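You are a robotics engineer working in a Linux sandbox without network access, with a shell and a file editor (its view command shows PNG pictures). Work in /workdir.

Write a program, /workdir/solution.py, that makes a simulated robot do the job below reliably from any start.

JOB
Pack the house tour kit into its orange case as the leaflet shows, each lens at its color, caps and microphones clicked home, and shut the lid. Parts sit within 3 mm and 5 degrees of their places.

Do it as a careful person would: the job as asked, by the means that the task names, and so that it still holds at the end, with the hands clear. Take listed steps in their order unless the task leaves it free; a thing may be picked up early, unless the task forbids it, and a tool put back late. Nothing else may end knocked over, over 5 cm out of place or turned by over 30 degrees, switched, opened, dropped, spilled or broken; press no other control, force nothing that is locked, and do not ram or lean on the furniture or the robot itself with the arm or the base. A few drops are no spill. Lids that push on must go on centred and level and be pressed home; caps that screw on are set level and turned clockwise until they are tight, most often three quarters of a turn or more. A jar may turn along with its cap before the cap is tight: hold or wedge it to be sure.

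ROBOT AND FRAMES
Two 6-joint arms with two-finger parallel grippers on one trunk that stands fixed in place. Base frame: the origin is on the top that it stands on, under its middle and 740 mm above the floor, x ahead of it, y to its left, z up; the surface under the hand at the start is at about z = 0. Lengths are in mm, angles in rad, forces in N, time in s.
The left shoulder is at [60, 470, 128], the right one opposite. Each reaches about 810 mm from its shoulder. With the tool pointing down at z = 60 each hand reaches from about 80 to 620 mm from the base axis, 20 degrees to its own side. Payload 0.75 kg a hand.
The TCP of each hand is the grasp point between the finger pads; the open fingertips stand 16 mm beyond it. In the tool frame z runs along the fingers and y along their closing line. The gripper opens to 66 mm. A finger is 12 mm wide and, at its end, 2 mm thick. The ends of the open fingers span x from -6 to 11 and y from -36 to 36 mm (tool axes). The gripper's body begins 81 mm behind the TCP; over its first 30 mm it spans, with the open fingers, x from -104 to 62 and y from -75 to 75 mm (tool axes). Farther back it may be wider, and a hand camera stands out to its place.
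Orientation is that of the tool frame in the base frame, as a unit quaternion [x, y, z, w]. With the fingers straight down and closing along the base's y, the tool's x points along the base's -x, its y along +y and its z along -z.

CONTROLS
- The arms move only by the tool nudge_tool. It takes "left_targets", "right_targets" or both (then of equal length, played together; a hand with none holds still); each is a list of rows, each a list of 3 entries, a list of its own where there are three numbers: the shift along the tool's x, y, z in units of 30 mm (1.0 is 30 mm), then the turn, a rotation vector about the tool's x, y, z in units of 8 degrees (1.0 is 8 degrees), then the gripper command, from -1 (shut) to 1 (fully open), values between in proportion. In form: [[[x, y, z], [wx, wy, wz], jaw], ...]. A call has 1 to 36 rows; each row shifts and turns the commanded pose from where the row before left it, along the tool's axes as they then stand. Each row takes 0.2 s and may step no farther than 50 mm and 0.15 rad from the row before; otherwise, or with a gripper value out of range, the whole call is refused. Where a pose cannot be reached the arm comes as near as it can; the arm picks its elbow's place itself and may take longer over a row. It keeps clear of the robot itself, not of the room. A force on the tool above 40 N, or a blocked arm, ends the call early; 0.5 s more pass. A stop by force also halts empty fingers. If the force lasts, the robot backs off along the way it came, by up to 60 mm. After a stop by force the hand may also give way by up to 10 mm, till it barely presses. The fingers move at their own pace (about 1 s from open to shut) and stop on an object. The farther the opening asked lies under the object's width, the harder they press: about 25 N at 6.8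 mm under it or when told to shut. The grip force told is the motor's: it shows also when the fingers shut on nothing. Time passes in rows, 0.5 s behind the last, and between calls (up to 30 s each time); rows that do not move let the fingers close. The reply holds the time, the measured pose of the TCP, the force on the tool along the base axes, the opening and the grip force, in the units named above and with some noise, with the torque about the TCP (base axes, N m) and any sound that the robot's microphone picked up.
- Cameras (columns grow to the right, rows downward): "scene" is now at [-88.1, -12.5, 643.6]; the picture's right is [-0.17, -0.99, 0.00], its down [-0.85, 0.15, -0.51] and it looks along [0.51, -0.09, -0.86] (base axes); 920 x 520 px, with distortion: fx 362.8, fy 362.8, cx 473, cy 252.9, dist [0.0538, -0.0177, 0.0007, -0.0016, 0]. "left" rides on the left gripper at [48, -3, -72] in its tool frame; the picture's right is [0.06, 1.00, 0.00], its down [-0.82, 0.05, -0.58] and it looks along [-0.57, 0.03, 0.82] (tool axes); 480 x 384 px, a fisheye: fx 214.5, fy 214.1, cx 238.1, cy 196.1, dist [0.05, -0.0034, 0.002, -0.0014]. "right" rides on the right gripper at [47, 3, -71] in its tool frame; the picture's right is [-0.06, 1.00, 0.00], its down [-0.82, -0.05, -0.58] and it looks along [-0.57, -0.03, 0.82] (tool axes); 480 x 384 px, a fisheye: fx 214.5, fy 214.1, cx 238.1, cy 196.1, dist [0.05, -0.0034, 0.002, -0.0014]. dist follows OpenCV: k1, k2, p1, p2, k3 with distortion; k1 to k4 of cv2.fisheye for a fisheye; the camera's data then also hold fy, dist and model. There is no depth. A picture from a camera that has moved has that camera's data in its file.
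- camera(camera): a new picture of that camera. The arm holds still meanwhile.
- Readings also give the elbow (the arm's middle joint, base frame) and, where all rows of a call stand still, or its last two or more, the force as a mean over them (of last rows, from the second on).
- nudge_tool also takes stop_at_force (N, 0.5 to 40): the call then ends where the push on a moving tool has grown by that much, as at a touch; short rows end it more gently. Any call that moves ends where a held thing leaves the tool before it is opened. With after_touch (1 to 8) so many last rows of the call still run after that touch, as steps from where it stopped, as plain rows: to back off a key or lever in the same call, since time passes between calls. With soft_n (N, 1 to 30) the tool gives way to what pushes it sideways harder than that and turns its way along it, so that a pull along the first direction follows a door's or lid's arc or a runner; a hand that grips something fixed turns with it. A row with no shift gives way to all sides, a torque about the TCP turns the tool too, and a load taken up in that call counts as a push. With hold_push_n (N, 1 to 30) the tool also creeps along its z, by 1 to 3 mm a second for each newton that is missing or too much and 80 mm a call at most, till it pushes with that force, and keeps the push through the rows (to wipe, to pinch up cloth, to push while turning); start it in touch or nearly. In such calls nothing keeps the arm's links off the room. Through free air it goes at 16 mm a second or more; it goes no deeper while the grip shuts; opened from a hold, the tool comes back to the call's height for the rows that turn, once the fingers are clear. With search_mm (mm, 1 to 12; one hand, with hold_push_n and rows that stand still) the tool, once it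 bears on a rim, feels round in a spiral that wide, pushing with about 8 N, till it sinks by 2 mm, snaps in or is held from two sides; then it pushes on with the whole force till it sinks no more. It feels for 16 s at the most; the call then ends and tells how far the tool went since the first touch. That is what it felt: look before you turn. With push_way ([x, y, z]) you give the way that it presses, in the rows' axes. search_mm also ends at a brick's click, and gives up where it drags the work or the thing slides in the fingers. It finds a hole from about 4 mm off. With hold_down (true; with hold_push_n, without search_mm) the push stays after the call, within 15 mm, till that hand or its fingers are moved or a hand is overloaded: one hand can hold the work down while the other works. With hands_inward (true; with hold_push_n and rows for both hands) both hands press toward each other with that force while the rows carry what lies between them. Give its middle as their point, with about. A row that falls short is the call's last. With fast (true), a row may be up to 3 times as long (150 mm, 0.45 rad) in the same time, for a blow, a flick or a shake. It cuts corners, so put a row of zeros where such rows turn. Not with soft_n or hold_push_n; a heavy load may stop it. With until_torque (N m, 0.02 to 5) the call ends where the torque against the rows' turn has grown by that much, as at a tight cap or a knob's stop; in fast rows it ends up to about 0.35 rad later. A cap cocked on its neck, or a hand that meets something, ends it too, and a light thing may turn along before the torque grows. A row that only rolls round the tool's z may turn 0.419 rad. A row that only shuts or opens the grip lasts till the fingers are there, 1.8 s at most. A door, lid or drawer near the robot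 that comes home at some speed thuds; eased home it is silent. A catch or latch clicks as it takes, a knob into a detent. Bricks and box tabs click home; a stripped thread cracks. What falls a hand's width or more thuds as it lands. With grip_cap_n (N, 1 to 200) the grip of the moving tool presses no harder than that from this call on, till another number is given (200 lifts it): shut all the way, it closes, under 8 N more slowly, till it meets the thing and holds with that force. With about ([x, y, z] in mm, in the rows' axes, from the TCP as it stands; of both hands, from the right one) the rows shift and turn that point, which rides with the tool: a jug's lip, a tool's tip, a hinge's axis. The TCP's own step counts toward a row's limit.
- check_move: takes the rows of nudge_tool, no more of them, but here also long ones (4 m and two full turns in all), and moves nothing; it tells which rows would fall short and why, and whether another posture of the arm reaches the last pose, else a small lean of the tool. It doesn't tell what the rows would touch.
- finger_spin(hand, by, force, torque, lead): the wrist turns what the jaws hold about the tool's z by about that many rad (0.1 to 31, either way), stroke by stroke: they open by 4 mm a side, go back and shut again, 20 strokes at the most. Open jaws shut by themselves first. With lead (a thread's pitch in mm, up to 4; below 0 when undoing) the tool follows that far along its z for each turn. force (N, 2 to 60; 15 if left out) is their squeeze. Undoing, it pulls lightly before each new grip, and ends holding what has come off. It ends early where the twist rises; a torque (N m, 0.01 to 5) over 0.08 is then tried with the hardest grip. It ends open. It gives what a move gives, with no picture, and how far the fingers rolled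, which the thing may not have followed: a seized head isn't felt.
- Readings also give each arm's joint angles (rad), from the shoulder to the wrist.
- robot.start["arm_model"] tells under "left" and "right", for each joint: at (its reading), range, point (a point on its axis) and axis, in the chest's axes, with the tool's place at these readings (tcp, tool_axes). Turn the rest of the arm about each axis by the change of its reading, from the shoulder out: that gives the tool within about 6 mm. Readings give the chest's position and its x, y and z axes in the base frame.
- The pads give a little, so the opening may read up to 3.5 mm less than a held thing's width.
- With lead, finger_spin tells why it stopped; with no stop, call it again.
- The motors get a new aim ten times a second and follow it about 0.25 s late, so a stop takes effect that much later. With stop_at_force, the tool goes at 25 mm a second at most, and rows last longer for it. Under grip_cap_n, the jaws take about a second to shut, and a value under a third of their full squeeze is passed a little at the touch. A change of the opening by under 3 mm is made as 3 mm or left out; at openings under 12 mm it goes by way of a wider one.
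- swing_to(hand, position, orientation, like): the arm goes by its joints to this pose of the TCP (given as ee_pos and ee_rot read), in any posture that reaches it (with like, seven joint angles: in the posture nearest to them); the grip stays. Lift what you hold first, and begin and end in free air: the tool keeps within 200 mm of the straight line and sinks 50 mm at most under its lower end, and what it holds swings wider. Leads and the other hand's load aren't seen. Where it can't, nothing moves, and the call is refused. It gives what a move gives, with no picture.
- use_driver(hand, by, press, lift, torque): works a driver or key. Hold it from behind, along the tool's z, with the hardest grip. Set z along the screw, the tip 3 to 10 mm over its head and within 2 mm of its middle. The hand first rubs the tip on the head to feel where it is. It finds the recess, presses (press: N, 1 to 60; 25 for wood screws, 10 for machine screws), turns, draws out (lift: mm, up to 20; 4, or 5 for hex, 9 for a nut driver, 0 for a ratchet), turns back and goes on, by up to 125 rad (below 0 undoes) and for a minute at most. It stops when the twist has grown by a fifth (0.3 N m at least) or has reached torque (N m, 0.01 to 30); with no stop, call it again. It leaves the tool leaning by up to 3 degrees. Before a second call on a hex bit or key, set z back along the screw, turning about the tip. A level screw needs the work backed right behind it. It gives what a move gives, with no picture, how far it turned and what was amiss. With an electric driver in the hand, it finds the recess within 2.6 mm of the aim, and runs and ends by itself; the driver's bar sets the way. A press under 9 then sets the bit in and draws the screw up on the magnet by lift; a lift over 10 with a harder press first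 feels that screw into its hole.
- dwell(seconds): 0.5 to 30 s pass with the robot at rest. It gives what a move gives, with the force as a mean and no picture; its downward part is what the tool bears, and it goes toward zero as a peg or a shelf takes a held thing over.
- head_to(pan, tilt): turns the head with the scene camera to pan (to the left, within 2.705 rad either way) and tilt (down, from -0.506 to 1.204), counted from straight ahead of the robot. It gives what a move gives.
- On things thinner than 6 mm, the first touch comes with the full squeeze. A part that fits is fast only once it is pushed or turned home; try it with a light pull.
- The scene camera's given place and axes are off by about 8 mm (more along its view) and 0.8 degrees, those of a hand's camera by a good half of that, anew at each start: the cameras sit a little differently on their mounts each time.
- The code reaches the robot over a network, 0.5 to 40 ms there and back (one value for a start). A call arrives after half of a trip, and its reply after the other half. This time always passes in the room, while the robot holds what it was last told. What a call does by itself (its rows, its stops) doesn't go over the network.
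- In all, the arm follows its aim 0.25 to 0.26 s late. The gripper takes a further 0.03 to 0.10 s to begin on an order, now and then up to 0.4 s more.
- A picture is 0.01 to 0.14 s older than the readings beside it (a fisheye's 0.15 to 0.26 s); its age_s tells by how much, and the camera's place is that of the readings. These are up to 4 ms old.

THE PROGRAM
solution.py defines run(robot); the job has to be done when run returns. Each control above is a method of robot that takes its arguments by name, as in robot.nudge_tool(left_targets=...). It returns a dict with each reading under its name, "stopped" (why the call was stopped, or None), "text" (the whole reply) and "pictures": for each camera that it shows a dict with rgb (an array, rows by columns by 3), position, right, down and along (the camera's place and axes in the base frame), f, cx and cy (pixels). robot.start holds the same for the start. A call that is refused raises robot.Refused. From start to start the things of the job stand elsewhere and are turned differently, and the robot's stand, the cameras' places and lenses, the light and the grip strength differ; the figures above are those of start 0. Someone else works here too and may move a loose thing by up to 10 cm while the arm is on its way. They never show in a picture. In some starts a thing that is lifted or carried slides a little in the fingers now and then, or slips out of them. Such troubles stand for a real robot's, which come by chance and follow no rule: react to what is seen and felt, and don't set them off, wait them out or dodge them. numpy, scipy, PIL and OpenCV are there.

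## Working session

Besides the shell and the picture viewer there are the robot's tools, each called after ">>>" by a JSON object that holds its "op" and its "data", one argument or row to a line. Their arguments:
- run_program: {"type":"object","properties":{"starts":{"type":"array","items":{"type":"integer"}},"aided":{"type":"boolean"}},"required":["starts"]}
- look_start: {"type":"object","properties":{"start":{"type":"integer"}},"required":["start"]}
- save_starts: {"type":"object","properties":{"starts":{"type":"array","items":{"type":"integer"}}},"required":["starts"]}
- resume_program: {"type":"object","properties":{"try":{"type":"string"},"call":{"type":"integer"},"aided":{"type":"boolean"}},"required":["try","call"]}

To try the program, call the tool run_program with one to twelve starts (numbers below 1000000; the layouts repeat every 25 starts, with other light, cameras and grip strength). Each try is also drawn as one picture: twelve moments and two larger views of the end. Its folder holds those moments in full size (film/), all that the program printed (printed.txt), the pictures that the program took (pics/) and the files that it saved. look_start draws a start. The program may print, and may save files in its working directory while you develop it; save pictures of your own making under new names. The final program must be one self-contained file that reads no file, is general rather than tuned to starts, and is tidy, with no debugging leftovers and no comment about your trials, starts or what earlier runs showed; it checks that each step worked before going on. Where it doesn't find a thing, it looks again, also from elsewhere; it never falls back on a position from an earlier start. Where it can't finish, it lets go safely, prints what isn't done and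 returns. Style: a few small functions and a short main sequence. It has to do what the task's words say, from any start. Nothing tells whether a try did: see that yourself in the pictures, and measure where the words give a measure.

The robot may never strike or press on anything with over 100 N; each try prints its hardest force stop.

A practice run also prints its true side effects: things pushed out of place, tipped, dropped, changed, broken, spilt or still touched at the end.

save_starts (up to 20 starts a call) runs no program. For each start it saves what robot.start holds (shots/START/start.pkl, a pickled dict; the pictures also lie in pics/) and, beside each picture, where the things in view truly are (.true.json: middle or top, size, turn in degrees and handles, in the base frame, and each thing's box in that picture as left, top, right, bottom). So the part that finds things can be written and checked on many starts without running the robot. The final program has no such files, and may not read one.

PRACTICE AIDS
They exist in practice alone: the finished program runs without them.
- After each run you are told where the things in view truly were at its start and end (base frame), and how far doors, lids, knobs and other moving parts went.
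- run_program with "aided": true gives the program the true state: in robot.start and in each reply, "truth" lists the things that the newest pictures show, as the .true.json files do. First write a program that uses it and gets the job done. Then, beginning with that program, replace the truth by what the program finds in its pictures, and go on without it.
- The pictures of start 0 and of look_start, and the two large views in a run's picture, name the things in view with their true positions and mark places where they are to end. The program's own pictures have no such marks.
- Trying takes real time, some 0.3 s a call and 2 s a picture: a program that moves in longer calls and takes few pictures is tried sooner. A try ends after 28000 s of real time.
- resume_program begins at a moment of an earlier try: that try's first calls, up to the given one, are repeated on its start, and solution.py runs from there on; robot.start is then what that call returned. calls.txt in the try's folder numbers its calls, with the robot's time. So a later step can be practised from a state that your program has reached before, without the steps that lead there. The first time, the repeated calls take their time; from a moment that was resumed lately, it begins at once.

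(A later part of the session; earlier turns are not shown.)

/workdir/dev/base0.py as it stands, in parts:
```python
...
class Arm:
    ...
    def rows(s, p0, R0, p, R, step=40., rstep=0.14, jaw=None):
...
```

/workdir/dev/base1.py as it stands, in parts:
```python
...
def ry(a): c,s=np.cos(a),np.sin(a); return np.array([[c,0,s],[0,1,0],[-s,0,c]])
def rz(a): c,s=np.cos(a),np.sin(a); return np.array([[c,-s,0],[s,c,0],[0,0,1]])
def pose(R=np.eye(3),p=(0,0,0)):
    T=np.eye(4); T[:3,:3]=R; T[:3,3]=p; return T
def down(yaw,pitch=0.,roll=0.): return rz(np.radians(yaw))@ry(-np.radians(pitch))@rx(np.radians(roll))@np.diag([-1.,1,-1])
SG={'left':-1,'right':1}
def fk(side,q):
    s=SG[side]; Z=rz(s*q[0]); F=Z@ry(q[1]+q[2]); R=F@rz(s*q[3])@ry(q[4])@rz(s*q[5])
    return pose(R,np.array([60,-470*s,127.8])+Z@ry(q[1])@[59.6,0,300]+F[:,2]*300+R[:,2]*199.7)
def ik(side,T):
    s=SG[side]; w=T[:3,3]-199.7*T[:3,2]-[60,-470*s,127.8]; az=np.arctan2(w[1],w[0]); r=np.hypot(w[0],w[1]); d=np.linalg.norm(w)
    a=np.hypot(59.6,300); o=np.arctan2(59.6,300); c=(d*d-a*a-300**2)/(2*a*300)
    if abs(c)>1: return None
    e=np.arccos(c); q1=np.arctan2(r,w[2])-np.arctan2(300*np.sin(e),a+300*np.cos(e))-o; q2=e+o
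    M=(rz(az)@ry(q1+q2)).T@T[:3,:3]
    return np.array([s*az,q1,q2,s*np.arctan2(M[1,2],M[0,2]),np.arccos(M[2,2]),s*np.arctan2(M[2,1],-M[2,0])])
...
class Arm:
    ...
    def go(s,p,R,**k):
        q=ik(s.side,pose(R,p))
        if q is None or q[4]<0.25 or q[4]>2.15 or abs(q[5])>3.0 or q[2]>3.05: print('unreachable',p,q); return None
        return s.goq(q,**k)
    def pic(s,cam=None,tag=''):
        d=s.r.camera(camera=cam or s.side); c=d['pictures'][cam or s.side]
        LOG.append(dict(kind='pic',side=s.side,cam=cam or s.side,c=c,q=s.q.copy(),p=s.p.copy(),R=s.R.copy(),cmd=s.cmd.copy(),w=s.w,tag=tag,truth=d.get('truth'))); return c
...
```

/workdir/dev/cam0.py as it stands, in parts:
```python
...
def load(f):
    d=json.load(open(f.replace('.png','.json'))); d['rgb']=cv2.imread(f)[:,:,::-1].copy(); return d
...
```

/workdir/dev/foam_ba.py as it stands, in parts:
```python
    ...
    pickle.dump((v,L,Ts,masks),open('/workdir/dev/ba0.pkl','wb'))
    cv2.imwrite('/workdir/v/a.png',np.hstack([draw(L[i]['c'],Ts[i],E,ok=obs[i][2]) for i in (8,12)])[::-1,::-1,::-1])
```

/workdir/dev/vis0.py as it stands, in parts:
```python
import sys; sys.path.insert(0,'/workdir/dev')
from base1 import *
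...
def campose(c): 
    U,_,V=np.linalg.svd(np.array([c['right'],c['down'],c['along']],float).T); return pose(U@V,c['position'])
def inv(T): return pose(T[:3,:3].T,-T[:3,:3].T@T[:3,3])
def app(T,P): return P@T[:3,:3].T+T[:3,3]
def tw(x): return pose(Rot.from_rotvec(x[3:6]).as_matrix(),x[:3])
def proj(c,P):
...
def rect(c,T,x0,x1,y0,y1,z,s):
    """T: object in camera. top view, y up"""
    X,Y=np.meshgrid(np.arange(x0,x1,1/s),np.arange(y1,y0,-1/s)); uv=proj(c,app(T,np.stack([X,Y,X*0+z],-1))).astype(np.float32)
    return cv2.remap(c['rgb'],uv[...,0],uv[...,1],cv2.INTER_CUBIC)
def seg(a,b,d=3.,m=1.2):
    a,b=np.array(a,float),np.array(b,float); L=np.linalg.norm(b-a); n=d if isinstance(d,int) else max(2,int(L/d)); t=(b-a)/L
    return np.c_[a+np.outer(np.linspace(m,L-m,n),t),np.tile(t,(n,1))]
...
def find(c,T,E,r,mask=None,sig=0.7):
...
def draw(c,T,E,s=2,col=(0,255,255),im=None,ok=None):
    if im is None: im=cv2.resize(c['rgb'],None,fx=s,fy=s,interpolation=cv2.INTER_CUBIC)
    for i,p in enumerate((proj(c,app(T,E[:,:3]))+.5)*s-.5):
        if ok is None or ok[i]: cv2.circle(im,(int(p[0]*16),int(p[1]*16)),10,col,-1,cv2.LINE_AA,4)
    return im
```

>>> {"op": "run_program", "data": {
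  "starts": [0],
  "aided": true
}}

```text
start 0: the program ran to its end; ended at 2 s after 33 calls; force stops 0; side effects: none; picture: runs/008_start0/film.png
truly, at the start (base frame, mm): orange kit case middle [257.0, -64.0, 18.0], turned -89.0 degrees; blue lens middle [77.0, 221.0, 17.0], turned -167.0 degrees; green lens middle [131.0, 344.0, 15.0], turned 86.0 degrees; red lens middle [224.0, 192.0, 21.0], turned -6.0 degrees; microphone charger middle [244.0, -308.0, 13.0], turned 169.0 degrees; camera battery middle [337.0, -239.0, 20.0], turned -170.0 degrees; camera battery middle [414.0, -237.0, 20.0], turned -173.0 degrees; video light middle [351.0, -333.0, 21.0], turned -143.0 degrees; tour camera middle [255.0, -518.0, 21.0], turned -170.0 degrees; folded tripod middle [366.0, 188.0, 14.0], turned -90.0 degrees; lens cap middle [254.0, 128.0, 6.0], turned -163.0 degrees; lens cap middle [289.0, 243.0, 6.0], turned -128.0 degrees; lens cap middle [351.0, 307.0, 6.0], turned -1.0 degrees; clip microphone middle [58.0, -293.0, 7.0], turned -52.0 degrees; clip microphone middle [93.0, -351.0, 7.0], turned -8.0 degrees; kit case lid middle [395.0, -61.0, 122.0], turned to 105.0 degrees (shut 0.0, open 105.0)
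truly, at the end (base frame, mm): orange kit case middle [257.0, -64.0, 18.0], turned -89.0 degrees; blue lens middle [77.0, 221.0, 17.0], turned -167.0 degrees; green lens middle [131.0, 344.0, 15.0], turned 86.0 degrees; red lens middle [224.0, 192.0, 21.0], turned -6.0 degrees; microphone charger middle [244.0, -308.0, 13.0], turned 169.0 degrees; camera battery middle [337.0, -239.0, 20.0], turned -170.0 degrees; camera battery middle [414.0, -237.0, 20.0], turned -173.0 degrees; video light middle [351.0, -333.0, 21.0], turned -143.0 degrees; tour camera middle [255.0, -518.0, 21.0], turned -170.0 degrees; folded tripod middle [366.0, 188.0, 14.0], turned -90.0 degrees; lens cap middle [254.0, 128.0, 6.0], turned -163.0 degrees; lens cap middle [289.0, 243.0, 6.0], turned -128.0 degrees; lens cap middle [351.0, 307.0, 6.0], turned -1.0 degrees; clip microphone middle [58.0, -293.0, 7.0], turned -52.0 degrees; clip microphone middle [93.0, -351.0, 7.0], turned -8.0 degrees; leaflet middle [496.0, 306.0, 133.0], turned -90.0 degrees
truly, parts that move: kit case lid turns from 0 (shut) to 105 (open) degrees: 105 at the start, 105 to 105 on the way, 105 at the end
 30] 45 right hand would fall short: row 2 (row 2: the arm would meet the robot's body; short by 113.0 mm and 0.0 rad; no clear posture reaches the last pose from here; it does with the tool turned by [0.0, 0.524, 0.017] rad about the base axes)
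[90, -90, 30] 90 right hand would fall short: row 2 (row 2: the arm would meet the robot's body; short by 112.0 mm and 0.0 rad; no clear posture reaches the last pose from here; it does with the tool turned by [0.0, 0.524, 0.017] rad about the base axes)
[90, -90, 30] 135 right hand would fall short: row 2 (row 2: the arm would meet the robot's body; short by 116.0 mm and 0.0 rad; no clear posture reaches the last pose from here; it does with the tool turned by [0.0, 0.524, 0.017] rad about the base axes)
[90, -90, 30] 180 right hand would fall short: row 2 (row 2: the arm would meet the robot's body; short by 115.0 mm and 0.0 rad; no clear posture reaches the last pose from here; it does with the tool turned by [0.0, 0.524, 0.017] rad about the base axes)
[100, -300, 30] 0 every row is in reach
[100, -300, 30] 45 every row is in reach
[100, -300, 30] 90 every row is in reach
[100, -300, 30] 135 every row is in reach
[100, -300, 30] 180 every row is in reach
[135, -49, 30] 0 right hand would fall short: row 2 (row 2: the arm would meet the robot's body; short by 64.0 mm and 0.0 rad; no clear posture reaches the last pose from here; it does with the tool turned by [-0.192, 0.192, 0.0] rad about the base axes)
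[135, -49, 30] 45 right hand would fall short: row 2 (row 2: the arm would meet the robot's body; short by 60.0 mm and 0.0 rad; no clear posture reaches the last pose from here; it does with the tool turned by [-0.192, 0.192, 0.0] rad about the base axes)
[135, -49, 30] 90 right hand would fall short: row 2 (row 2: the arm would meet the robot's body; short by 55.0 mm and 0.0 rad; no clear posture reaches the last pose from here; it does with the tool turned by [-0.192, 0.192, 0.0] rad about the base axes)
[135, -49, 30] 135 right hand would fall short: row 2 (row 2: the arm would meet the robot's body; short by 60.0 mm and 0.0 rad; no clear posture reaches the last pose from here; it does with the tool turned by [-0.192, 0.192, 0.0] rad about the base axes)
[135, -49, 30] 180 right hand would fall short: row 2 (row 2: the arm would meet the robot's body; short by 63.0 mm and 0.0 rad; no clear posture reaches the last pose from here; it does with the tool turned by [-0.192, 0.192, 0.0] rad about the base axes)
```

```bash
cd /workdir; cut -c1-700 $(ls -d runs/* | tail -1)/printed.txt | head -14
```

```text
{'stopped': None, 'text': "right hand would fall short: row 2 (row 2: the arm would meet the robot's body; short by 12.0 mm and 0.0 rad; no clear posture reaches the last pose from here; it does with the tool turned by [-0.192, 0.192, 0.0] rad about the base axes)", 'right hand would fall short': "row 2 (row 2: the arm would meet the robot's body; short by 12.0 mm and 0.0 rad; no clear posture reaches the last pose from here; it does with the tool turned by [-0.192, 0.192, 0.0] rad about the base axes)"}
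{'stopped': None, 'text': 'every row is in reach', 'every row is in reach': ''}
[130, -150, 30] 0 right hand would fall short: row 2 (row 2: the arm would meet the robot's body; short by 12.0 mm and 0.0 rad; no clear posture reaches the last pose from here; it does with the tool turned by [-0.192, 0.192, 0.0] rad about the base axes)
[130, -150, 30] 45 right hand would fall short: row 2 (row 2: the arm would meet the robot's body; short by 8.0 mm and 0.0 rad; no clear posture reaches the last pose from here; it does with the tool turned by [-0.192, 0.192, 0.0] rad about the base axes)
[130, -150, 30] 90 right hand would fall short: row 2 (row 2: the arm would meet the robot's body; short by 4.0 mm and 0.0 rad; no clear posture reaches the last pose from here; it does with the tool turned by [-0.192, 0.192, 0.0] rad about the base axes)
[130, -150, 30] 135 right hand would fall short: row 2 (row 2: the arm would meet the robot's body; short by 9.0 mm and 0.0 rad; no clear posture reaches the last pose from here; it does with the tool turned by [-0.192, 0.192, 0.0] rad about the base axes)
[130, -150, 30] 180 right hand would fall short: row 2 (row 2: the arm would meet the robot's body; short by 12.0 mm and 0.0 rad; no clear posture reaches the last pose from here; it does with the tool turned by [0.262, 0.0, 0.0] rad about the base axes)
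[35, -102, 30] 0 right hand would fall short: row 2 (row 2: the arm would meet the robot's body; short by 176.0 mm and 0.0 rad; no clear posture reaches the last pose from here)
[35, -102, 30] 45 right hand would fall short: row 2 (row 2: the arm would meet the robot's body; short by 170.0 mm and 0.0 rad; no clear posture reaches the last pose from here)
[35, -102, 30] 90 right hand would fall short: row 2 (row 2: the arm would meet the robot's body; short by 170.0 mm and 0.0 rad; no clear posture reaches the last pose from here)
[35, -102, 30] 135 right hand would fall short: row 2 (row 2: the arm would meet the robot's body; short by 174.0 mm and 0.0 rad; no clear posture reaches the last pose from here)
[35, -102, 30] 180 right hand would fall short: row 2 (row 2: the arm would meet the robot's body; short by 173.0 mm and 0.0 rad; no clear posture reaches the last pose from here)
[-15, -219, 30] 0 right hand would fall short: row 2 (row 2: the arm would meet the robot's body; short by 186.0 mm and 0.0 rad; no clear posture reaches the last pose from here)
[-15, -219, 30] 45 right hand would fall short: row 2 (row 2: the arm would meet the robot's body; short by 184.0 mm and 0.0 rad; no clear posture reaches the last pose from here)
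```

```bash
cd /workdir; cat dev/base1.py > solution.py; cat >> solution.py <<'EOF'
import re
def run(robot):
    R=Arm(robot,'right'); L=Arm(robot,'left')
    for A in (R,L): A.go([300,-470*SG[A.side],250],down(0))
    def chk(A,qs):
        P=pose(A.R,A.p); rows=[]
        for q in qs:
            B=fk(A.side,q); d=np.linalg.inv(P)@B; rows.append([list(map(float,d[:3,3]/30)),list(map(float,np.degrees(Rot.from_matrix(d[:3,:3]).as_rotvec())/8)),1.]); P=B
        try: t=robot.check_move(**{A.side+'_targets':rows})['text']
        except robot.Refused as e: return None,str(e)
        m=re.search(r'\(row (\d+): ([^;]*);',t)
        return (int(m.group(1))-1,m.group(2)) if m else (None,'ok')
    for A in (R,L):
      for sg in (1,-1):
        for r,z in ((180,30),(250,30),(350,30),(450,30),(550,30),(250,200),(400,200),(200,350)) if A is R and sg>0 else ((250,30),(400,200)):
            q=ik(A.side,pose(down(0),[60+r,-470*SG[A.side],z])); az=np.r_[0,.3,.6,.9,np.arange(1.2,2.1,.03)]*sg
            i,t=chk(A,[np.r_[a,q[1:]] for a in az]); print(A.side,r,z,q[1:3],'az limit',None if i is None else round(az[i],2),t)
    for az in (0,.6,1.2):
      for q5 in (0,1.57,3):
        for z in (25,120):
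          rs=np.arange(300,60,-10); qs=[np.r_[az,ik('right',pose(down(0),[60+r,-470,z]))[1:5],q5] for r in rs]
          i,t=chk(R,[np.r_[az/2,qs[0][1:5],q5/2]]+qs); print('min r',az,q5,z,None if i is None else rs[i-1],t)
    for yaw in (0,90):
      for x,y in ((35,-102),(20,-106),(-15,-219),(-36,-253),(90,-90),(58,-293),(110,54)):
        for tilt in (20,35,45,55):
            Rm=ry(np.radians(tilt))@down(yaw); q=ik('right',pose(Rm,[x,y,25])); qh=ik('right',pose(Rm,[x+100,y-60,150]))
            if q is None or q[0]>1.34 or qh is None: continue
            i,t=chk(R,[R.q+(qh-R.q)*k/10 for k in range(1,11)]+[qh+(q-qh)*k/10 for k in range(1,11)]); print(yaw,x,y,tilt,q,i,t)
EOF
```

```text
(no output)
```

>>> {"op": "run_program", "data": {
  "starts": [0],
  "aided": true
}}

```text
start 0: the program ran to its end; ended at 6 s after 72 calls; force stops 0; side effects: none; picture: runs/009_start0/film.png
truly, at the start (base frame, mm): orange kit case middle [257.0, -64.0, 18.0], turned -89.0 degrees; blue lens middle [77.0, 221.0, 17.0], turned -167.0 degrees; green lens middle [131.0, 344.0, 15.0], turned 86.0 degrees; red lens middle [224.0, 192.0, 21.0], turned -6.0 degrees; microphone charger middle [244.0, -308.0, 13.0], turned 169.0 degrees; camera battery middle [337.0, -239.0, 20.0], turned -170.0 degrees; camera battery middle [414.0, -237.0, 20.0], turned -173.0 degrees; video light middle [351.0, -333.0, 21.0], turned -143.0 degrees; tour camera middle [255.0, -518.0, 21.0], turned -170.0 degrees; folded tripod middle [366.0, 188.0, 14.0], turned -90.0 degrees; lens cap middle [254.0, 128.0, 6.0], turned -163.0 degrees; lens cap middle [289.0, 243.0, 6.0], turned -128.0 degrees; lens cap middle [351.0, 307.0, 6.0], turned -1.0 degrees; clip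 microphone middle [58.0, -293.0, 7.0], turned -52.0 degrees; clip microphone middle [93.0, -351.0, 7.0], turned -8.0 degrees; kit case lid middle [395.0, -61.0, 122.0], turned to 105.0 degrees (shut 0.0, open 105.0)
truly, at the end (base frame, mm): orange kit case middle [257.0, -64.0, 18.0], turned -89.0 degrees; blue lens middle [77.0, 221.0, 17.0], turned -167.0 degrees; green lens middle [131.0, 344.0, 15.0], turned 86.0 degrees; red lens middle [224.0, 192.0, 21.0], turned -6.0 degrees; microphone charger middle [244.0, -308.0, 13.0], turned 169.0 degrees; camera battery middle [337.0, -239.0, 20.0], turned -170.0 degrees; camera battery middle [414.0, -237.0, 20.0], turned -173.0 degrees; video light middle [351.0, -333.0, 21.0], turned -143.0 degrees; tour camera middle [255.0, -518.0, 21.0], turned -170.0 degrees; folded tripod middle [366.0, 188.0, 14.0], turned -90.0 degrees; lens cap middle [254.0, 128.0, 6.0], turned -163.0 degrees; lens cap middle [289.0, 243.0, 6.0], turned -128.0 degrees; lens cap middle [351.0, 307.0, 6.0], turned -1.0 degrees; clip microphone middle [58.0, -293.0, 7.0], turned -52.0 degrees; clip microphone middle [93.0, -351.0, 7.0], turned -8.0 degrees; leaflet middle [496.0, 306.0, 133.0], turned -90.0 degrees
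truly, parts that move: kit case lid turns from 0 (shut) to 105 (open) degrees: 105 at the start, 105 to 105 on the way, 105 at the end
r 0.6 3 25 140 the arm would meet the robot's body
min r 0.6 3 120 None ok
min r 1.2 0 25 130 the arm would meet the robot's body
min r 1.2 0 120 None ok
min r 1.2 1.57 25 160 the arm would meet the robot's body
min r 1.2 1.57 120 90 the arm would meet the robot's body
min r 1.2 3 25 140 the arm would meet the robot's body
min r 1.2 3 120 None ok
0 35 -102 35 [1.33 0.34 1.97 0.67 1.1  0.94] None ok
0 35 -102 45 [1.26 0.41 1.95 0.8  1.21 0.8 ] None ok
0 35 -102 55 [1.21 0.49 1.92 0.91 1.33 0.69] None ok
0 20 -106 45 [1.3  0.39 1.98 0.83 1.18 0.81] None ok
0 20 -106 55 [1.24 0.47 1.96 0.93 1.3  0.69] None ok
0 -15 -219 45 [1.31 0.12 2.44 0.91 1.05 0.65] None ok
0 -15 -219 55 [1.23 0.23 2.43 0.99 1.18 0.49] None ok
0 -36 -253 55 [1.27 0.16 2.57 1.05 1.13 0.44] None ok
0 90 -90 20 [1.32 0.33 1.89 0.39 1.05 1.1 ] None ok
0 90 -90 35 [1.21 0.41 1.85 0.61 1.2  0.89] None ok
0 90 -90 45 [1.15 0.48 1.81 0.73 1.32 0.78] None ok
0 90 -90 55 [1.1  0.57 1.78 0.83 1.44 0.7 ] None ok
0 58 -293 20 [ 1.21 -0.24  2.64  0.42  0.91  0.93] None ok
0 58 -293 35 [ 1.   -0.08  2.6   0.59  1.07  0.6 ] None ok
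0 58 -293 45 [0.9  0.05 2.56 0.65 1.17 0.45] None ok
0 58 -293 55 [0.83 0.18 2.52 0.68 1.28 0.33] None ok
0 110 54 35 [1.27 0.85 1.04 0.58 1.48 1.14] None ok
0 110 54 45 [1.22 0.91 0.99 0.73 1.57 1.09] None ok
0 110 54 55 [1.18 0.99 0.93 0.87 1.67 1.06] None ok
90 35 -102 35 [ 1.33  0.34  1.97  0.67  1.1  -0.63] None ok
90 35 -102 45 [ 1.26  0.41  1.95  0.8   1.21 -0.77] None ok
90 35 -102 55 [ 1.21  0.49  1.92  0.91  1.33 -0.88] None ok
90 20 -106 45 [ 1.3   0.39  1.98  0.83  1.18 -0.76] None ok
90 20 -106 55 [ 1.24  0.47  1.96  0.93  1.3  -0.88] None ok
90 -15 -219 45 [ 1.31  0.12  2.44  0.91  1.05 -0.92] None ok
90 -15 -219 55 [ 1.23  0.23  2.43  0.99  1.18 -1.08] None ok
90 -36 -253 55 [ 1.27  0.16  2.57  1.05  1.13 -1.13] None ok
90 90 -90 20 [ 1.32  0.33  1.89  0.39  1.05 -0.47] None ok
90 90 -90 35 [ 1.21  0.41  1.85  0.61  1.2  -0.68] None ok
90 90 -90 45 [ 1.15  0.48  1.81  0.73  1.32 -0.79] None ok
90 90 -90 55 [ 1.1   0.57  1.78  0.83  1.44 -0.87] None ok
90 58 -293 20 [ 1.21 -0.24  2.64  0.42  0.91 -0.64] None ok
90 58 -293 35 [ 1.   -0.08  2.6   0.59  1.07 -0.97] None ok
90 58 -293 45 [ 0.9   0.05  2.56  0.65  1.17 -1.12] None ok
90 58 -293 55 [ 0.83  0.18  2.52  0.68  1.28 -1.24] None ok
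90 110 54 35 [ 1.27  0.85  1.04  0.58  1.48 -0.43] None ok
90 110 54 45 [ 1.22  0.91  0.99  0.73  1.57 -0.48] None ok
90 110 54 55 [ 1.18  0.99  0.93  0.87  1.67 -0.51] None ok
```

```bash
cd /workdir; cut -c1-200 $(ls -d runs/* | tail -1)/printed.txt | head -36
```

```text
right 180 30 [-0.34  2.64] az limit 1.35 the arm would meet the robot's body
right 250 30 [-0.1   2.41] az limit 1.35 the arm would meet the robot's body
right 350 30 [0.18 2.05] az limit 1.35 the arm would meet the robot's body
right 450 30 [0.46 1.61] az limit 1.35 the arm would meet the robot's body
right 550 30 [0.8  0.98] az limit 1.35 the arm would meet the robot's body
right 250 200 [-0.36  2.03] az limit 1.35 the arm would meet the robot's body
right 400 200 [0.14 1.49] az limit 1.35 the arm would meet the robot's body
right 200 350 [-0.44  1.58] az limit 1.35 the arm would meet the robot's body
right 250 30 [-0.1   2.41] az limit -1.2 the arm would meet the robot's body
right 400 200 [0.14 1.49] az limit -1.2 the arm would meet the robot's body
left 250 30 [-0.1   2.41] az limit 1.38 the arm would meet the robot's body
left 400 200 [0.14 1.49] az limit 1.35 the arm would meet the robot's body
left 250 30 [-0.1   2.41] az limit -1.2 the arm would meet the robot's body
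left 400 200 [0.14 1.49] az limit -1.2 the arm would meet the robot's body
min r 0 0 25 130 the arm would meet the robot's body
min r 0 0 120 None ok
min r 0 1.57 25 160 the arm would meet the robot's body
min r 0 1.57 120 90 the arm would meet the robot's body
min r 0 3 25 140 the arm would meet the robot's body
min r 0 3 120 None ok
min r 0.6 0 25 130 the arm would meet the robot's body
min r 0.6 0 120 None ok
min r 0.6 1.57 25 170 the arm would meet the robot's body
min r 0.6 1.57 120 90 the arm would meet the robot's body
min r 0.6 3 25 140 the arm would meet the robot's body
min r 0.6 3 120 None ok
min r 1.2 0 25 130 the arm would meet the robot's body
min r 1.2 0 120 None ok
min r 1.2 1.57 25 160 the arm would meet the robot's body
min r 1.2 1.57 120 90 the arm would meet the robot's body
min r 1.2 3 25 140 the arm would meet the robot's body
min r 1.2 3 120 None ok
0 35 -102 35 [1.33 0.34 1.97 0.67 1.1  0.94] None ok
0 35 -102 45 [1.26 0.41 1.95 0.8  1.21 0.8 ] None ok
0 35 -102 55 [1.21 0.49 1.92 0.91 1.33 0.69] None ok
0 20 -106 45 [1.3  0.39 1.98 0.83 1.18 0.81] None ok
```

```bash
cd /workdir
python3 - <<'EOF'
import cv2, glob, numpy as np, pickle
f=sorted(glob.glob('/workdir/runs/007_start0/pics/*right.png'))[1:]
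ims=[cv2.imread(x) for x in (f[0],f[2])]
def g(m):
    m=(255*(m/255.)**.6).astype(np.uint8); m=cv2.resize(m[100:384],None,fx=2,fy=2,interpolation=cv2.INTER_CUBIC)
    for x in range(0,480,40): cv2.line(m,(2*x,0),(2*x,6),(0,255,255)); cv2.putText(m,str(x),(2*x-10,18),0,.4,(0,255,255))
    for y in range(120,384,40): cv2.line(m,(0,2*y-200),(6,2*y-200),(0,255,255)); cv2.putText(m,str(y),(8,2*y-196),0,.4,(0,255,255))
    return m
cv2.imwrite('/workdir/v/a.png',np.hstack([g(m) for m in ims]))
import sys; sys.path.insert(0,'dev')
from vis0 import *
for s in range(0,25,3):
    d=pickle.load(open(f'shots/{s}/start.pkl','rb'))
    for h in ('left','right'):
        X=inv(pose(Rot.from_quat(d[h+'_ee_rot']).as_matrix(),d[h+'_ee_pos']))@campose(d['pictures'][h]); c=d['pictures'][h]
        print(s,h[0],X[:3,3],np.round(X[:3,0],3).tolist(),np.round(X[:3,2],3).tolist(),c['f'],c['cx'],c['cy'],c['rgb'].shape)
EOF
```

```text
0 l [ 47.92  -2.22 -71.33] [0.058, 0.998, -0.001] [-0.574, 0.034, 0.818] 214.5 238.1 196.1 (384, 480, 3)
0 r [ 46.44   3.09 -70.28] [-0.062, 0.998, 0.001] [-0.575, -0.036, 0.818] 214.5 238.1 196.1 (384, 480, 3)
3 l [ 47.14  -3.36 -71.08] [0.059, 0.998, 0.0] [-0.574, 0.034, 0.818] 214.5 238.1 196.1 (384, 480, 3)
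3 r [ 47.35   2.43 -71.27] [-0.06, 0.998, 0.001] [-0.574, -0.035, 0.818] 214.5 238.1 196.1 (384, 480, 3)
6 l [ 46.96  -2.28 -71.05] [0.059, 0.998, -0.002] [-0.572, 0.035, 0.819] 214.5 238.1 196.1 (384, 480, 3)
6 r [ 46.95   2.64 -71.18] [-0.061, 0.998, -0.001] [-0.572, -0.034, 0.82] 214.5 238.1 196.1 (384, 480, 3)
9 l [ 46.97  -2.22 -71.15] [0.06, 0.998, -0.0] [-0.574, 0.034, 0.818] 214.5 238.1 196.1 (384, 480, 3)
9 r [ 47.15   2.88 -71.47] [-0.061, 0.998, -0.0] [-0.573, -0.035, 0.819] 214.5 238.1 196.1 (384, 480, 3)
12 l [ 47.27  -2.18 -71.55] [0.06, 0.998, -0.002] [-0.574, 0.036, 0.818] 214.5 238.1 196.1 (384, 480, 3)
12 r [ 47.09   3.12 -71.17] [-0.061, 0.998, -0.001] [-0.574, -0.035, 0.818] 214.5 238.1 196.1 (384, 480, 3)
15 l [ 46.75  -2.77 -70.76] [0.06, 0.998, 0.001] [-0.575, 0.034, 0.818] 214.5 238.1 196.1 (384, 480, 3)
15 r [ 47.19   2.79 -71.35] [-0.06, 0.998, 0.001] [-0.575, -0.035, 0.817] 214.5 238.1 196.1 (384, 480, 3)
18 l [ 46.51  -3.38 -71.38] [0.06, 0.998, -0.0] [-0.573, 0.035, 0.819] 214.5 238.1 196.1 (384, 480, 3)
18 r [ 47.1    2.56 -71.45] [-0.059, 0.998, -0.001] [-0.574, -0.033, 0.819] 214.5 238.1 196.1 (384, 480, 3)
21 l [ 47.02  -2.23 -71.35] [0.061, 0.998, -0.001] [-0.574, 0.036, 0.818] 214.5 238.1 196.1 (384, 480, 3)
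21 r [ 47.01   2.97 -71.26] [-0.057, 0.998, 0.0] [-0.574, -0.033, 0.818] 214.5 238.1 196.1 (384, 480, 3)
24 l [ 46.87  -2.62 -71.35] [0.06, 0.998, -0.002] [-0.573, 0.036, 0.819] 214.5 238.1 196.1 (384, 480, 3)
24 r [ 47.1    2.88 -71.48] [-0.061, 0.998, -0.001] [-0.574, -0.034, 0.818] 214.5 238.1 196.1 (384, 480, 3)
```

View /workdir/v/a.png

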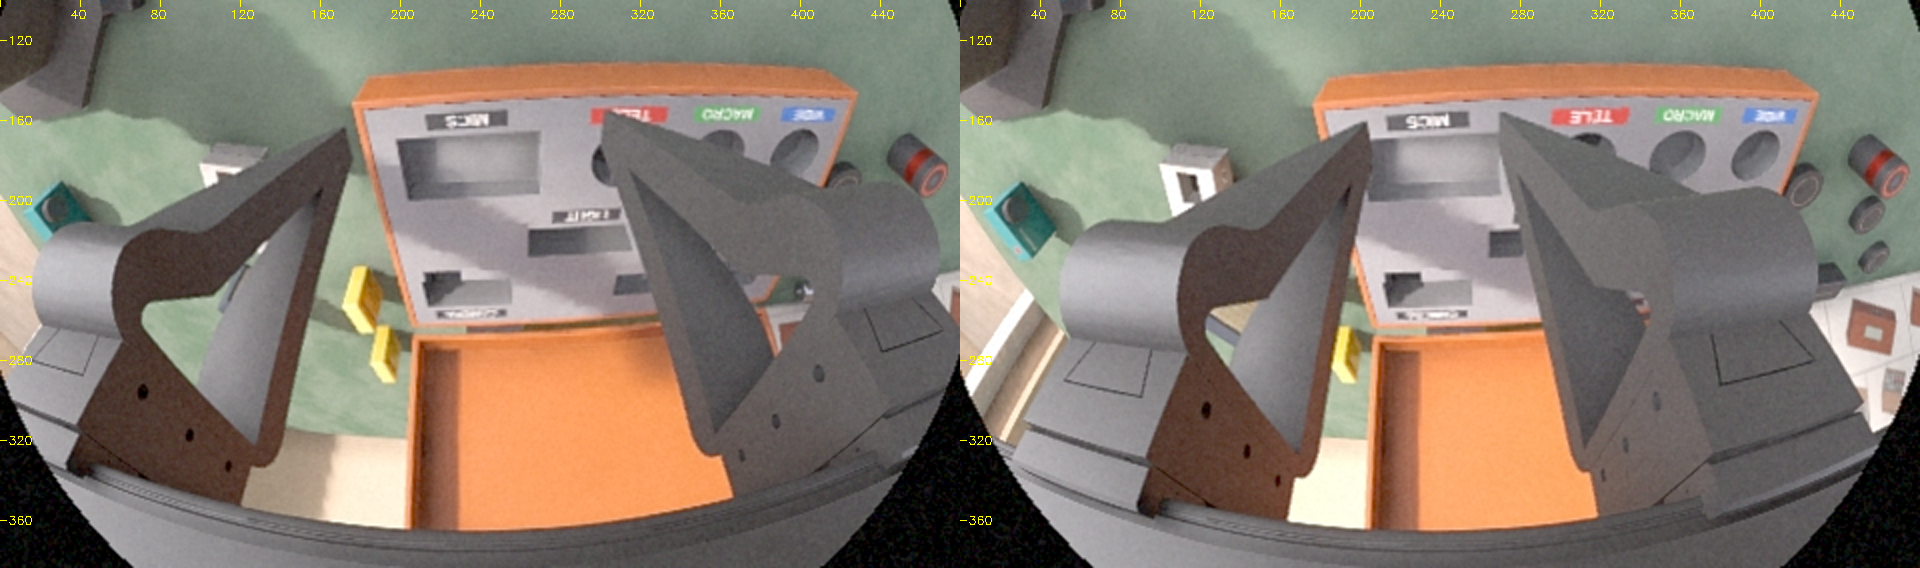

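```bash
cd /workdir; cat >> dev/vis0.py <<'EOF'
def mount0(side):
    s=SG[side]; return pose(rz(s*.0602)@np.array([[0,-.819,-.574],[1,0,0],[0,-.574,.819]])/1.00012,[47,s*2.8,-71.3])
EOF
python3 - <<'EOF'
import sys; sys.path.insert(0,'/workdir/dev')
from vis0 import *
print(np.round(mount0('right'),3).tolist())
L=[l for l in pickle.load(open('/workdir/runs/007_start0/log.pkl','rb')) if l['kind']=='pic']
X=mount0('right')@tw(np.r_[1.18,.69,-13.11,np.radians([-.14,-.19,-.13])])
out=[]
for l in (L[0],L[2]):
  for sg in (1,-1):
    F=pose(np.array([[1,0,0],[0,0,-1],[0,1,0.]]),[0,sg*l['w']/2,0]); s=6
    m=rect(l['c'],inv(X)@F,-35,45,-85,25,0,s); m=(255*(m/255.)**.55).astype(np.uint8)
    for x in range(-30,45,10): cv2.line(m,((x+35)*s,0),((x+35)*s,660),(255,255,0) if x==0 else (0,200,200),1); cv2.putText(m,str(x),((x+35)*s,12),0,.4,(0,0,255))
    for z in range(-80,25,10): cv2.line(m,(0,(25-z)*s),(480,(25-z)*s),(255,255,0) if z==0 else (0,200,200),1); cv2.putText(m,str(z),(0,(25-z)*s),0,.4,(0,0,255))
    out.append(m)
cv2.imwrite('/workdir/v/a.png',np.hstack(out)[:,:,::-1])
EOF
```

```text
[[-0.06, -0.817, -0.573, 47.0], [0.998, -0.049, -0.035, 2.8], [0.0, -0.574, 0.819, -71.3], [0.0, 0.0, 0.0, 1.0]]
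```

View /workdir/v/a.png

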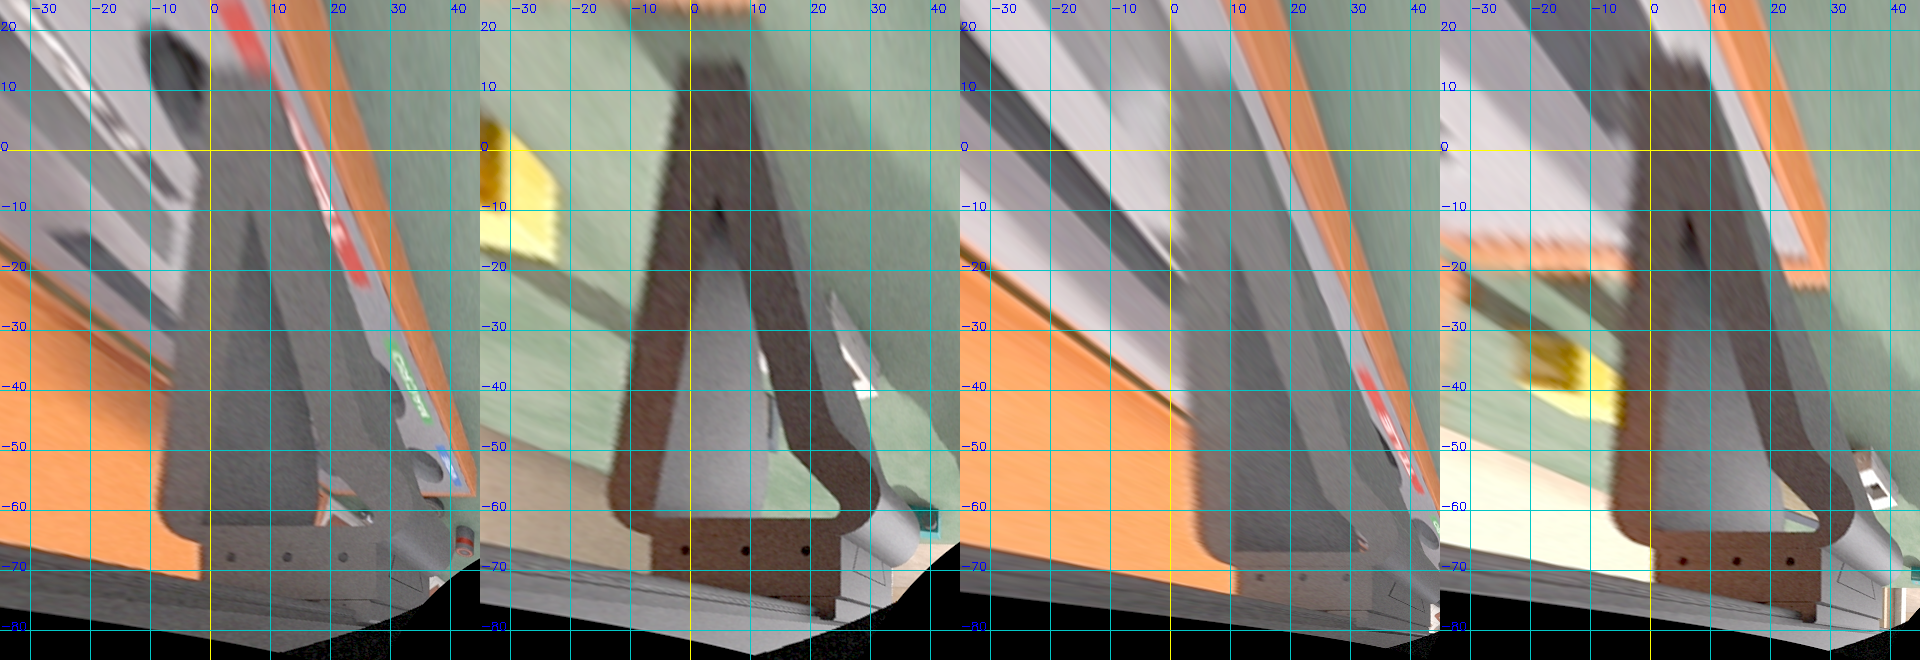

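```bash
cd /workdir; cat > dev/finger_ba.py <<'EOF'
import sys; sys.path.insert(0,'/workdir/dev')
from vis0 import *
L=[l for l in pickle.load(open('/workdir/runs/007_start0/log.pkl','rb')) if l['kind']=='pic']
m0=np.r_[1.18,.69,-13.11,np.radians([-.14,-.19,-.13])]
obs={(0,-1):[(172.5,164),(176,180),(139.5,327.5),(65,211)],(0,1):[(302.5,155),(300.5,171.5),(347,324),(411,197.5)],(2,-1):[(203,161),(206,178.5),(178,332.5),(102.5,210)],(2,1):[(271,156),(270,173.5),(306,331),(357.5,195)]}
def f(x):
    X=mount0('right')@tw(m0+np.r_[x[12],0,0,0,0,0]); P=x[:12].reshape(4,3)
    return np.concatenate([(proj(L[i]['c'],app(inv(X),(P+[0,L[i]['w']/2,0])*[1,sg,1]))-np.array(uv)).ravel() for (i,sg),uv in obs.items()])
r=least_squares(f,np.r_[8,0,15,-2,0,15,-12,3,-55,25,10,-45,0]); print(r.x, np.abs(r.fun).max()); P=r.x[:12].reshape(4,3); m0[0]+=r.x[12]
views=[dict(c=l['c'],w=l['w'],side='right',k=0) for l in L[:4]]; M=[m0]
for s in range(25):
    d=pickle.load(open(f'/workdir/shots/{s}/start.pkl','rb'))
    for h in ('left','right'):
        if (s,h)!=(0,'right'): views.append(dict(c=d['pictures'][h],w=d[h+'_grip_width'],side=h,k=len(M))); M.append(None)
def model(p,w):
    A,B,C,D=p.reshape(4,3)+[0,w/2,0]; E=np.vstack([seg(A,B,6,1.5),seg(B,C,30,2),seg(A,D,24,3)]); return np.vstack([E,E*[1,-1,1,1,-1,1]])
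def coarse(c,side,E):
    g=cv2.GaussianBlur(np.log(c['rgb'].astype(np.float32)+10),(0,0),1.5); gx=cv2.Sobel(g,-1,1,0); gy=cv2.Sobel(g,-1,0,1); best=(-1,); T0=inv(mount0(side)); P=app(T0,E[:,:3]); Q=app(T0,E[:,:3]+E[:,3:])
    for dz in range(-16,17,2):
        for dx in np.arange(-8,8.1,1):
          for dy in np.arange(-8,8.1,1):
            d=np.array([dx,dy,dz]); uv=proj(c,P-d); t=proj(c,Q-d)-uv; t/=np.linalg.norm(t,axis=1,keepdims=True)
            i=np.clip(uv[:,1].round().astype(int),0,383); j=np.clip(uv[:,0].round().astype(int),0,479)
            s=np.sqrt(np.linalg.norm(gx[i,j]*t[:,1:]-gy[i,j]*t[:,:1],axis=1)).sum()
            if s>best[0]: best=(s,d)
    return np.r_[best[1],0,0,0]
p=P.ravel()
for v in views:
    if M[v['k']] is None: M[v['k']]=coarse(v['c'],v['side'],model(p,v['w']))
M=np.array(M)
from scipy.sparse import lil_matrix
for it in range(4):
    O=[find(v['c'],inv(mount0(v['side'])@tw(M[v['k']])),model(p,v['w']),3 if it<2 else 1.5) for v in views]
    def f(x):
        m=x[12:].reshape(-1,6)
        return np.concatenate([((proj(v['c'],app(inv(mount0(v['side'])@tw(m[v['k']])),model(x[:12],v['w'])[:,:3]))-uv)*n).sum(1)*ok*(3 if v['k']==0 else 1) for v,(uv,n,ok,_) in zip(views,O)]+[(m/[3,3,6,.005,.005,.005]*.3).ravel(),(x[:12]-p)*.1,(m[0]-m0)*[0,10,10,2000,2000,2000]])
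    r=least_squares(f,np.r_[p,M.ravel()],loss='soft_l1',f_scale=.3,x_scale='jac',max_nfev=6); p=r.x[:12]; M=r.x[12:].reshape(-1,6); print(np.median(abs(r.fun)),p)
print('mean',M.mean(0),'std',M[:,:3].std(0),np.degrees(M[:,3:]).std(0)); print('min',M[:,:3].min(0),'max',M[:,:3].max(0)); print(M[:2])
print(np.median(np.array([abs(r.fun[120*i:120*i+120]) for i in range(len(views))]),1))
print(np.median(np.array([r.fun[120*i:120*i+120] for i in range(4,len(views))]),0)[:60])
EOF
time python3 dev/finger_ba.py
```

```text
[  7.11   1.21  17.8   -1.95   0.57  15.8  -28.25   7.89 -54.99  25.19  14.77 -44.76  -0.18] 3.7722112774299603
0.27920178321747857 [  7.42   1.28  18.71  -2.     0.43  16.25 -28.25   7.82 -56.03  24.99  14.52 -45.27]
0.26616292968081895 [  7.43   1.29  18.76  -2.     0.42  16.25 -28.26   7.81 -56.11  24.98  14.54 -45.28]
0.16584526630126084 [  7.5    1.28  18.88  -1.51   0.07  15.35 -28.25   7.41 -61.56  24.74  15.64 -45.68]
0.165442131360271 [  7.5    1.28  18.89  -1.5    0.06  15.36 -28.26   7.4  -61.48  24.73  15.65 -45.7 ]
mean [ 0.69  0.21 -1.99 -0.    0.    0.  ] std [3.18 2.44 5.31] [0.24 0.14 0.21]
min [ -6.04  -4.69 -12.92] max [6.86 5.38 9.61]
[[  1.1    1.27 -12.92   0.    -0.     0.  ]
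 [  6.86   0.64   3.78  -0.     0.     0.  ]]
[0.47 0.35 0.76 0.48 0.19 0.11 0.14 0.27 0.13 0.27 0.16 0.14 0.23 0.18 0.14 0.11 0.12 0.19 0.17 0.18 0.14 0.17 0.17 0.14 0.16 0.14 0.19 0.19 0.17 0.21 0.19 0.15 0.2  0.14 0.12 0.24 0.13 0.13 0.14
 0.2  0.15 0.22 0.1  0.18 0.18 0.1  0.   0.1  0.19 1.08 0.11 0.17 0.09]
[ 0.   -0.04  0.    0.    0.04  0.03  0.   -0.09 -0.08  0.    0.    0.   -0.03 -0.01 -0.02 -0.04 -0.01 -0.03 -0.   -0.01  0.01 -0.01  0.05  0.    0.05  0.    0.01  0.06  0.06  0.01  0.03  0.04 -0.
 -0.84  0.    0.    0.01 -0.1  -0.04 -0.01 -0.01 -0.03  0.03 -0.03  0.    0.06  0.07  0.05  0.08  0.01  0.14  0.07  0.05  0.03  0.    0.    0.    0.01  0.16 -0.25]
real	0m33.133s
user	0m35.278s
sys	0m0.328s
```

```bash
cd /workdir; sed -i 's/(m\[0\]-m0)\*\[0,10,10,2000,2000,2000\]/(m[0]-m0)*[0,1,1,50,50,50]/; s/for it in range(4):/for it in range(6):/; s/3 if it<2 else 1.5/4 if it<3 else 2/' dev/finger_ba.py; cat >> dev/finger_ba.py <<'EOF'
pickle.dump((p,M),open('/workdir/dev/finger.pkl','wb'))
ims=[draw(v['c'],inv(mount0(v['side'])@tw(M[v['k']])),model(p,v['w']),3)[390:1050,150:1290] for v in [views[i] for i in (0,2,3,49)]]
cv2.imwrite('/workdir/v/a.png',cv2.resize((255*(np.vstack([np.hstack(ims[:2]),np.hstack(ims[2:])])/255.)**.6).astype(np.uint8),None,fx=.8,fy=.8)[:,:,::-1])
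EOF
python3 dev/finger_ba.py | tail -9
```

```text
0.094339668742445 [ 10.12   0.49  16.72   0.34  -0.1   15.08 -28.97   8.17 -63.97  22.04  27.7  -44.71]
mean [ 0.49 -0.83 -2.59  0.    0.    0.  ] std [3.07 3.04 5.27] [0.24 0.43 0.32]
min [ -6.28  -7.8  -13.43] max [6.13 7.43 8.52]
[[  1.64  -0.28 -13.27   0.    -0.01   0.01]
 [  6.13  -0.02   2.73   0.     0.01  -0.  ]]
[0.36 0.3  0.55 0.39 0.07 0.07 0.09 0.13 0.08 0.1  0.08 0.07 0.13 0.07 0.08 0.07 0.07 0.09 0.08 0.1  0.07 0.07 0.12 0.07 0.12 0.07 0.1  0.15 0.12 0.1  0.11 0.1  0.11 0.07 0.07 0.11 0.07 0.1  0.1
 0.11 0.05 0.08 0.06 0.07 0.09 0.08 0.   0.09 0.08 0.07 0.08 0.08 0.06]
[-0.02  0.    0.    0.02  0.01  0.01 -0.02 -0.03 -0.05 -0.03  0.    0.   -0.01 -0.04 -0.03 -0.05 -0.02 -0.02 -0.01 -0.01 -0.02  0.05  0.    0.06  0.01  0.02  0.05  0.04  0.08  0.03  0.04  0.04 -0.91
  0.    0.    0.    0.03  0.02  0.   -0.01 -0.03  0.02  0.02 -0.01  0.01 -0.01  0.   -0.01  0.    0.    0.01  0.01  0.   -0.02 -0.03  0.    0.17  0.19 -0.92  0.  ]
```

View /workdir/v/a.png

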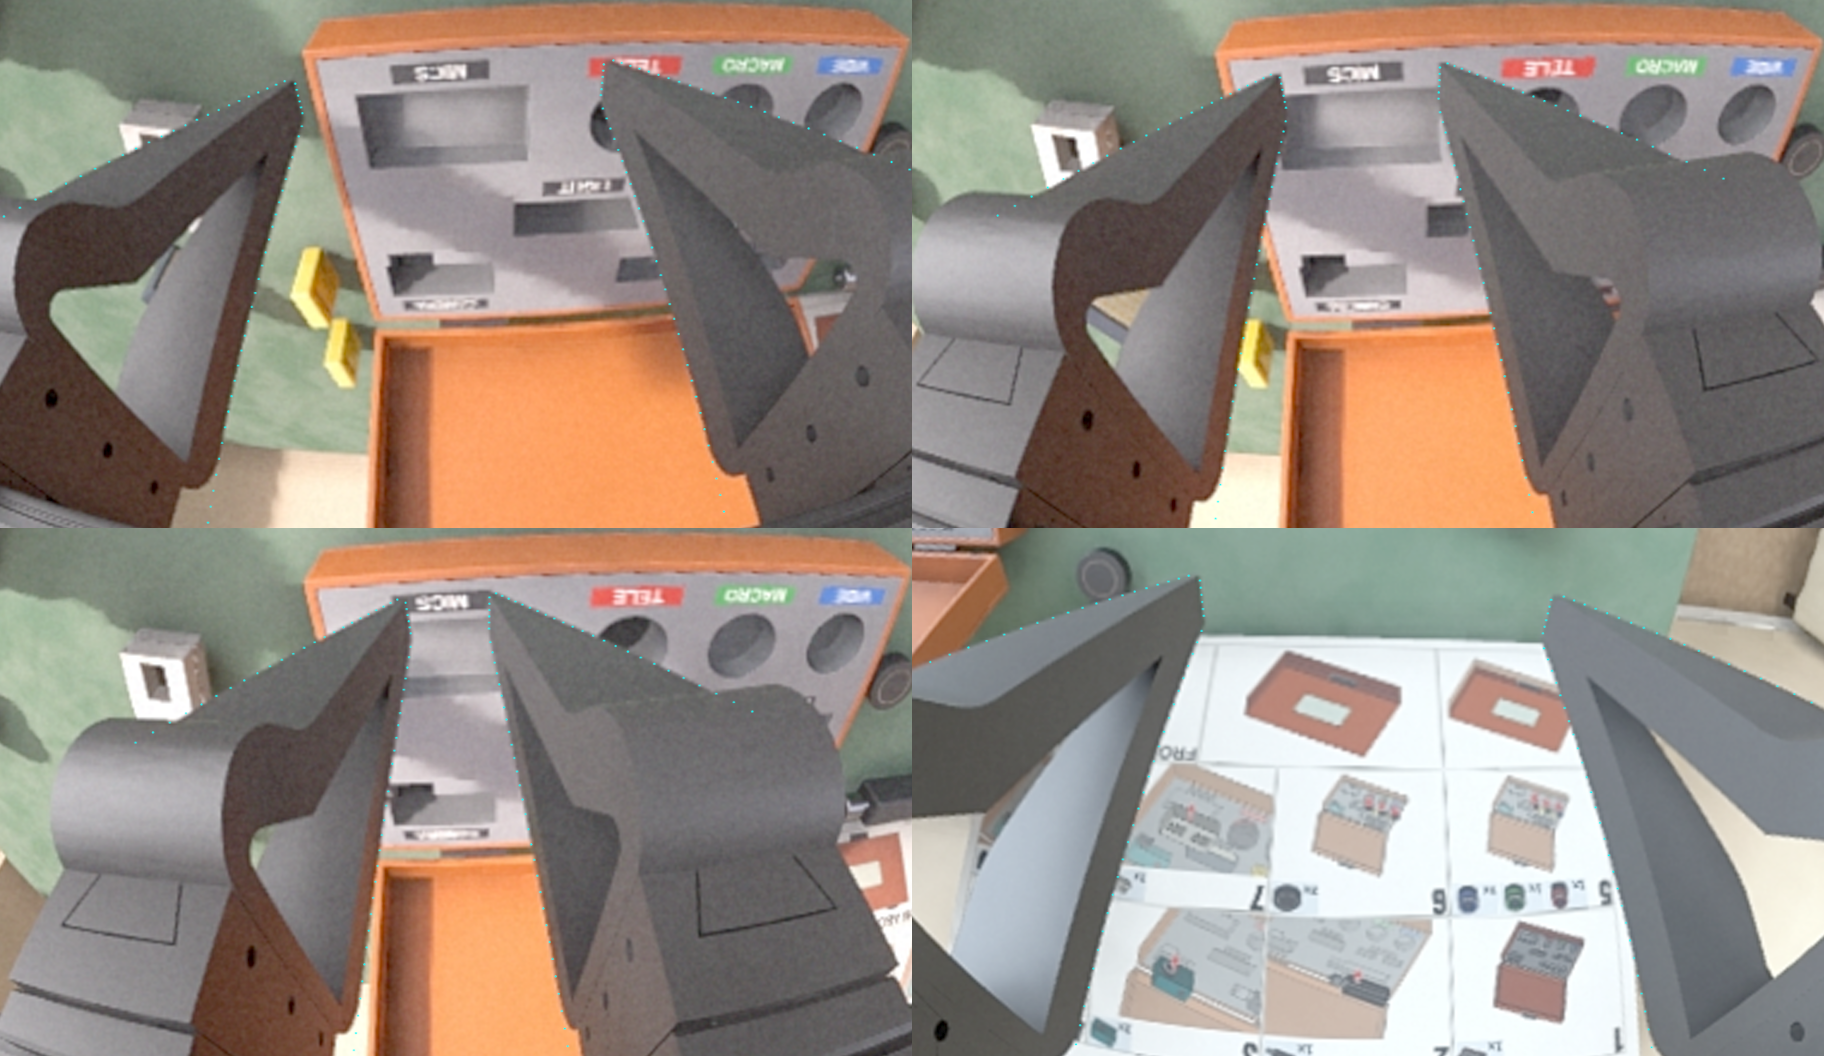

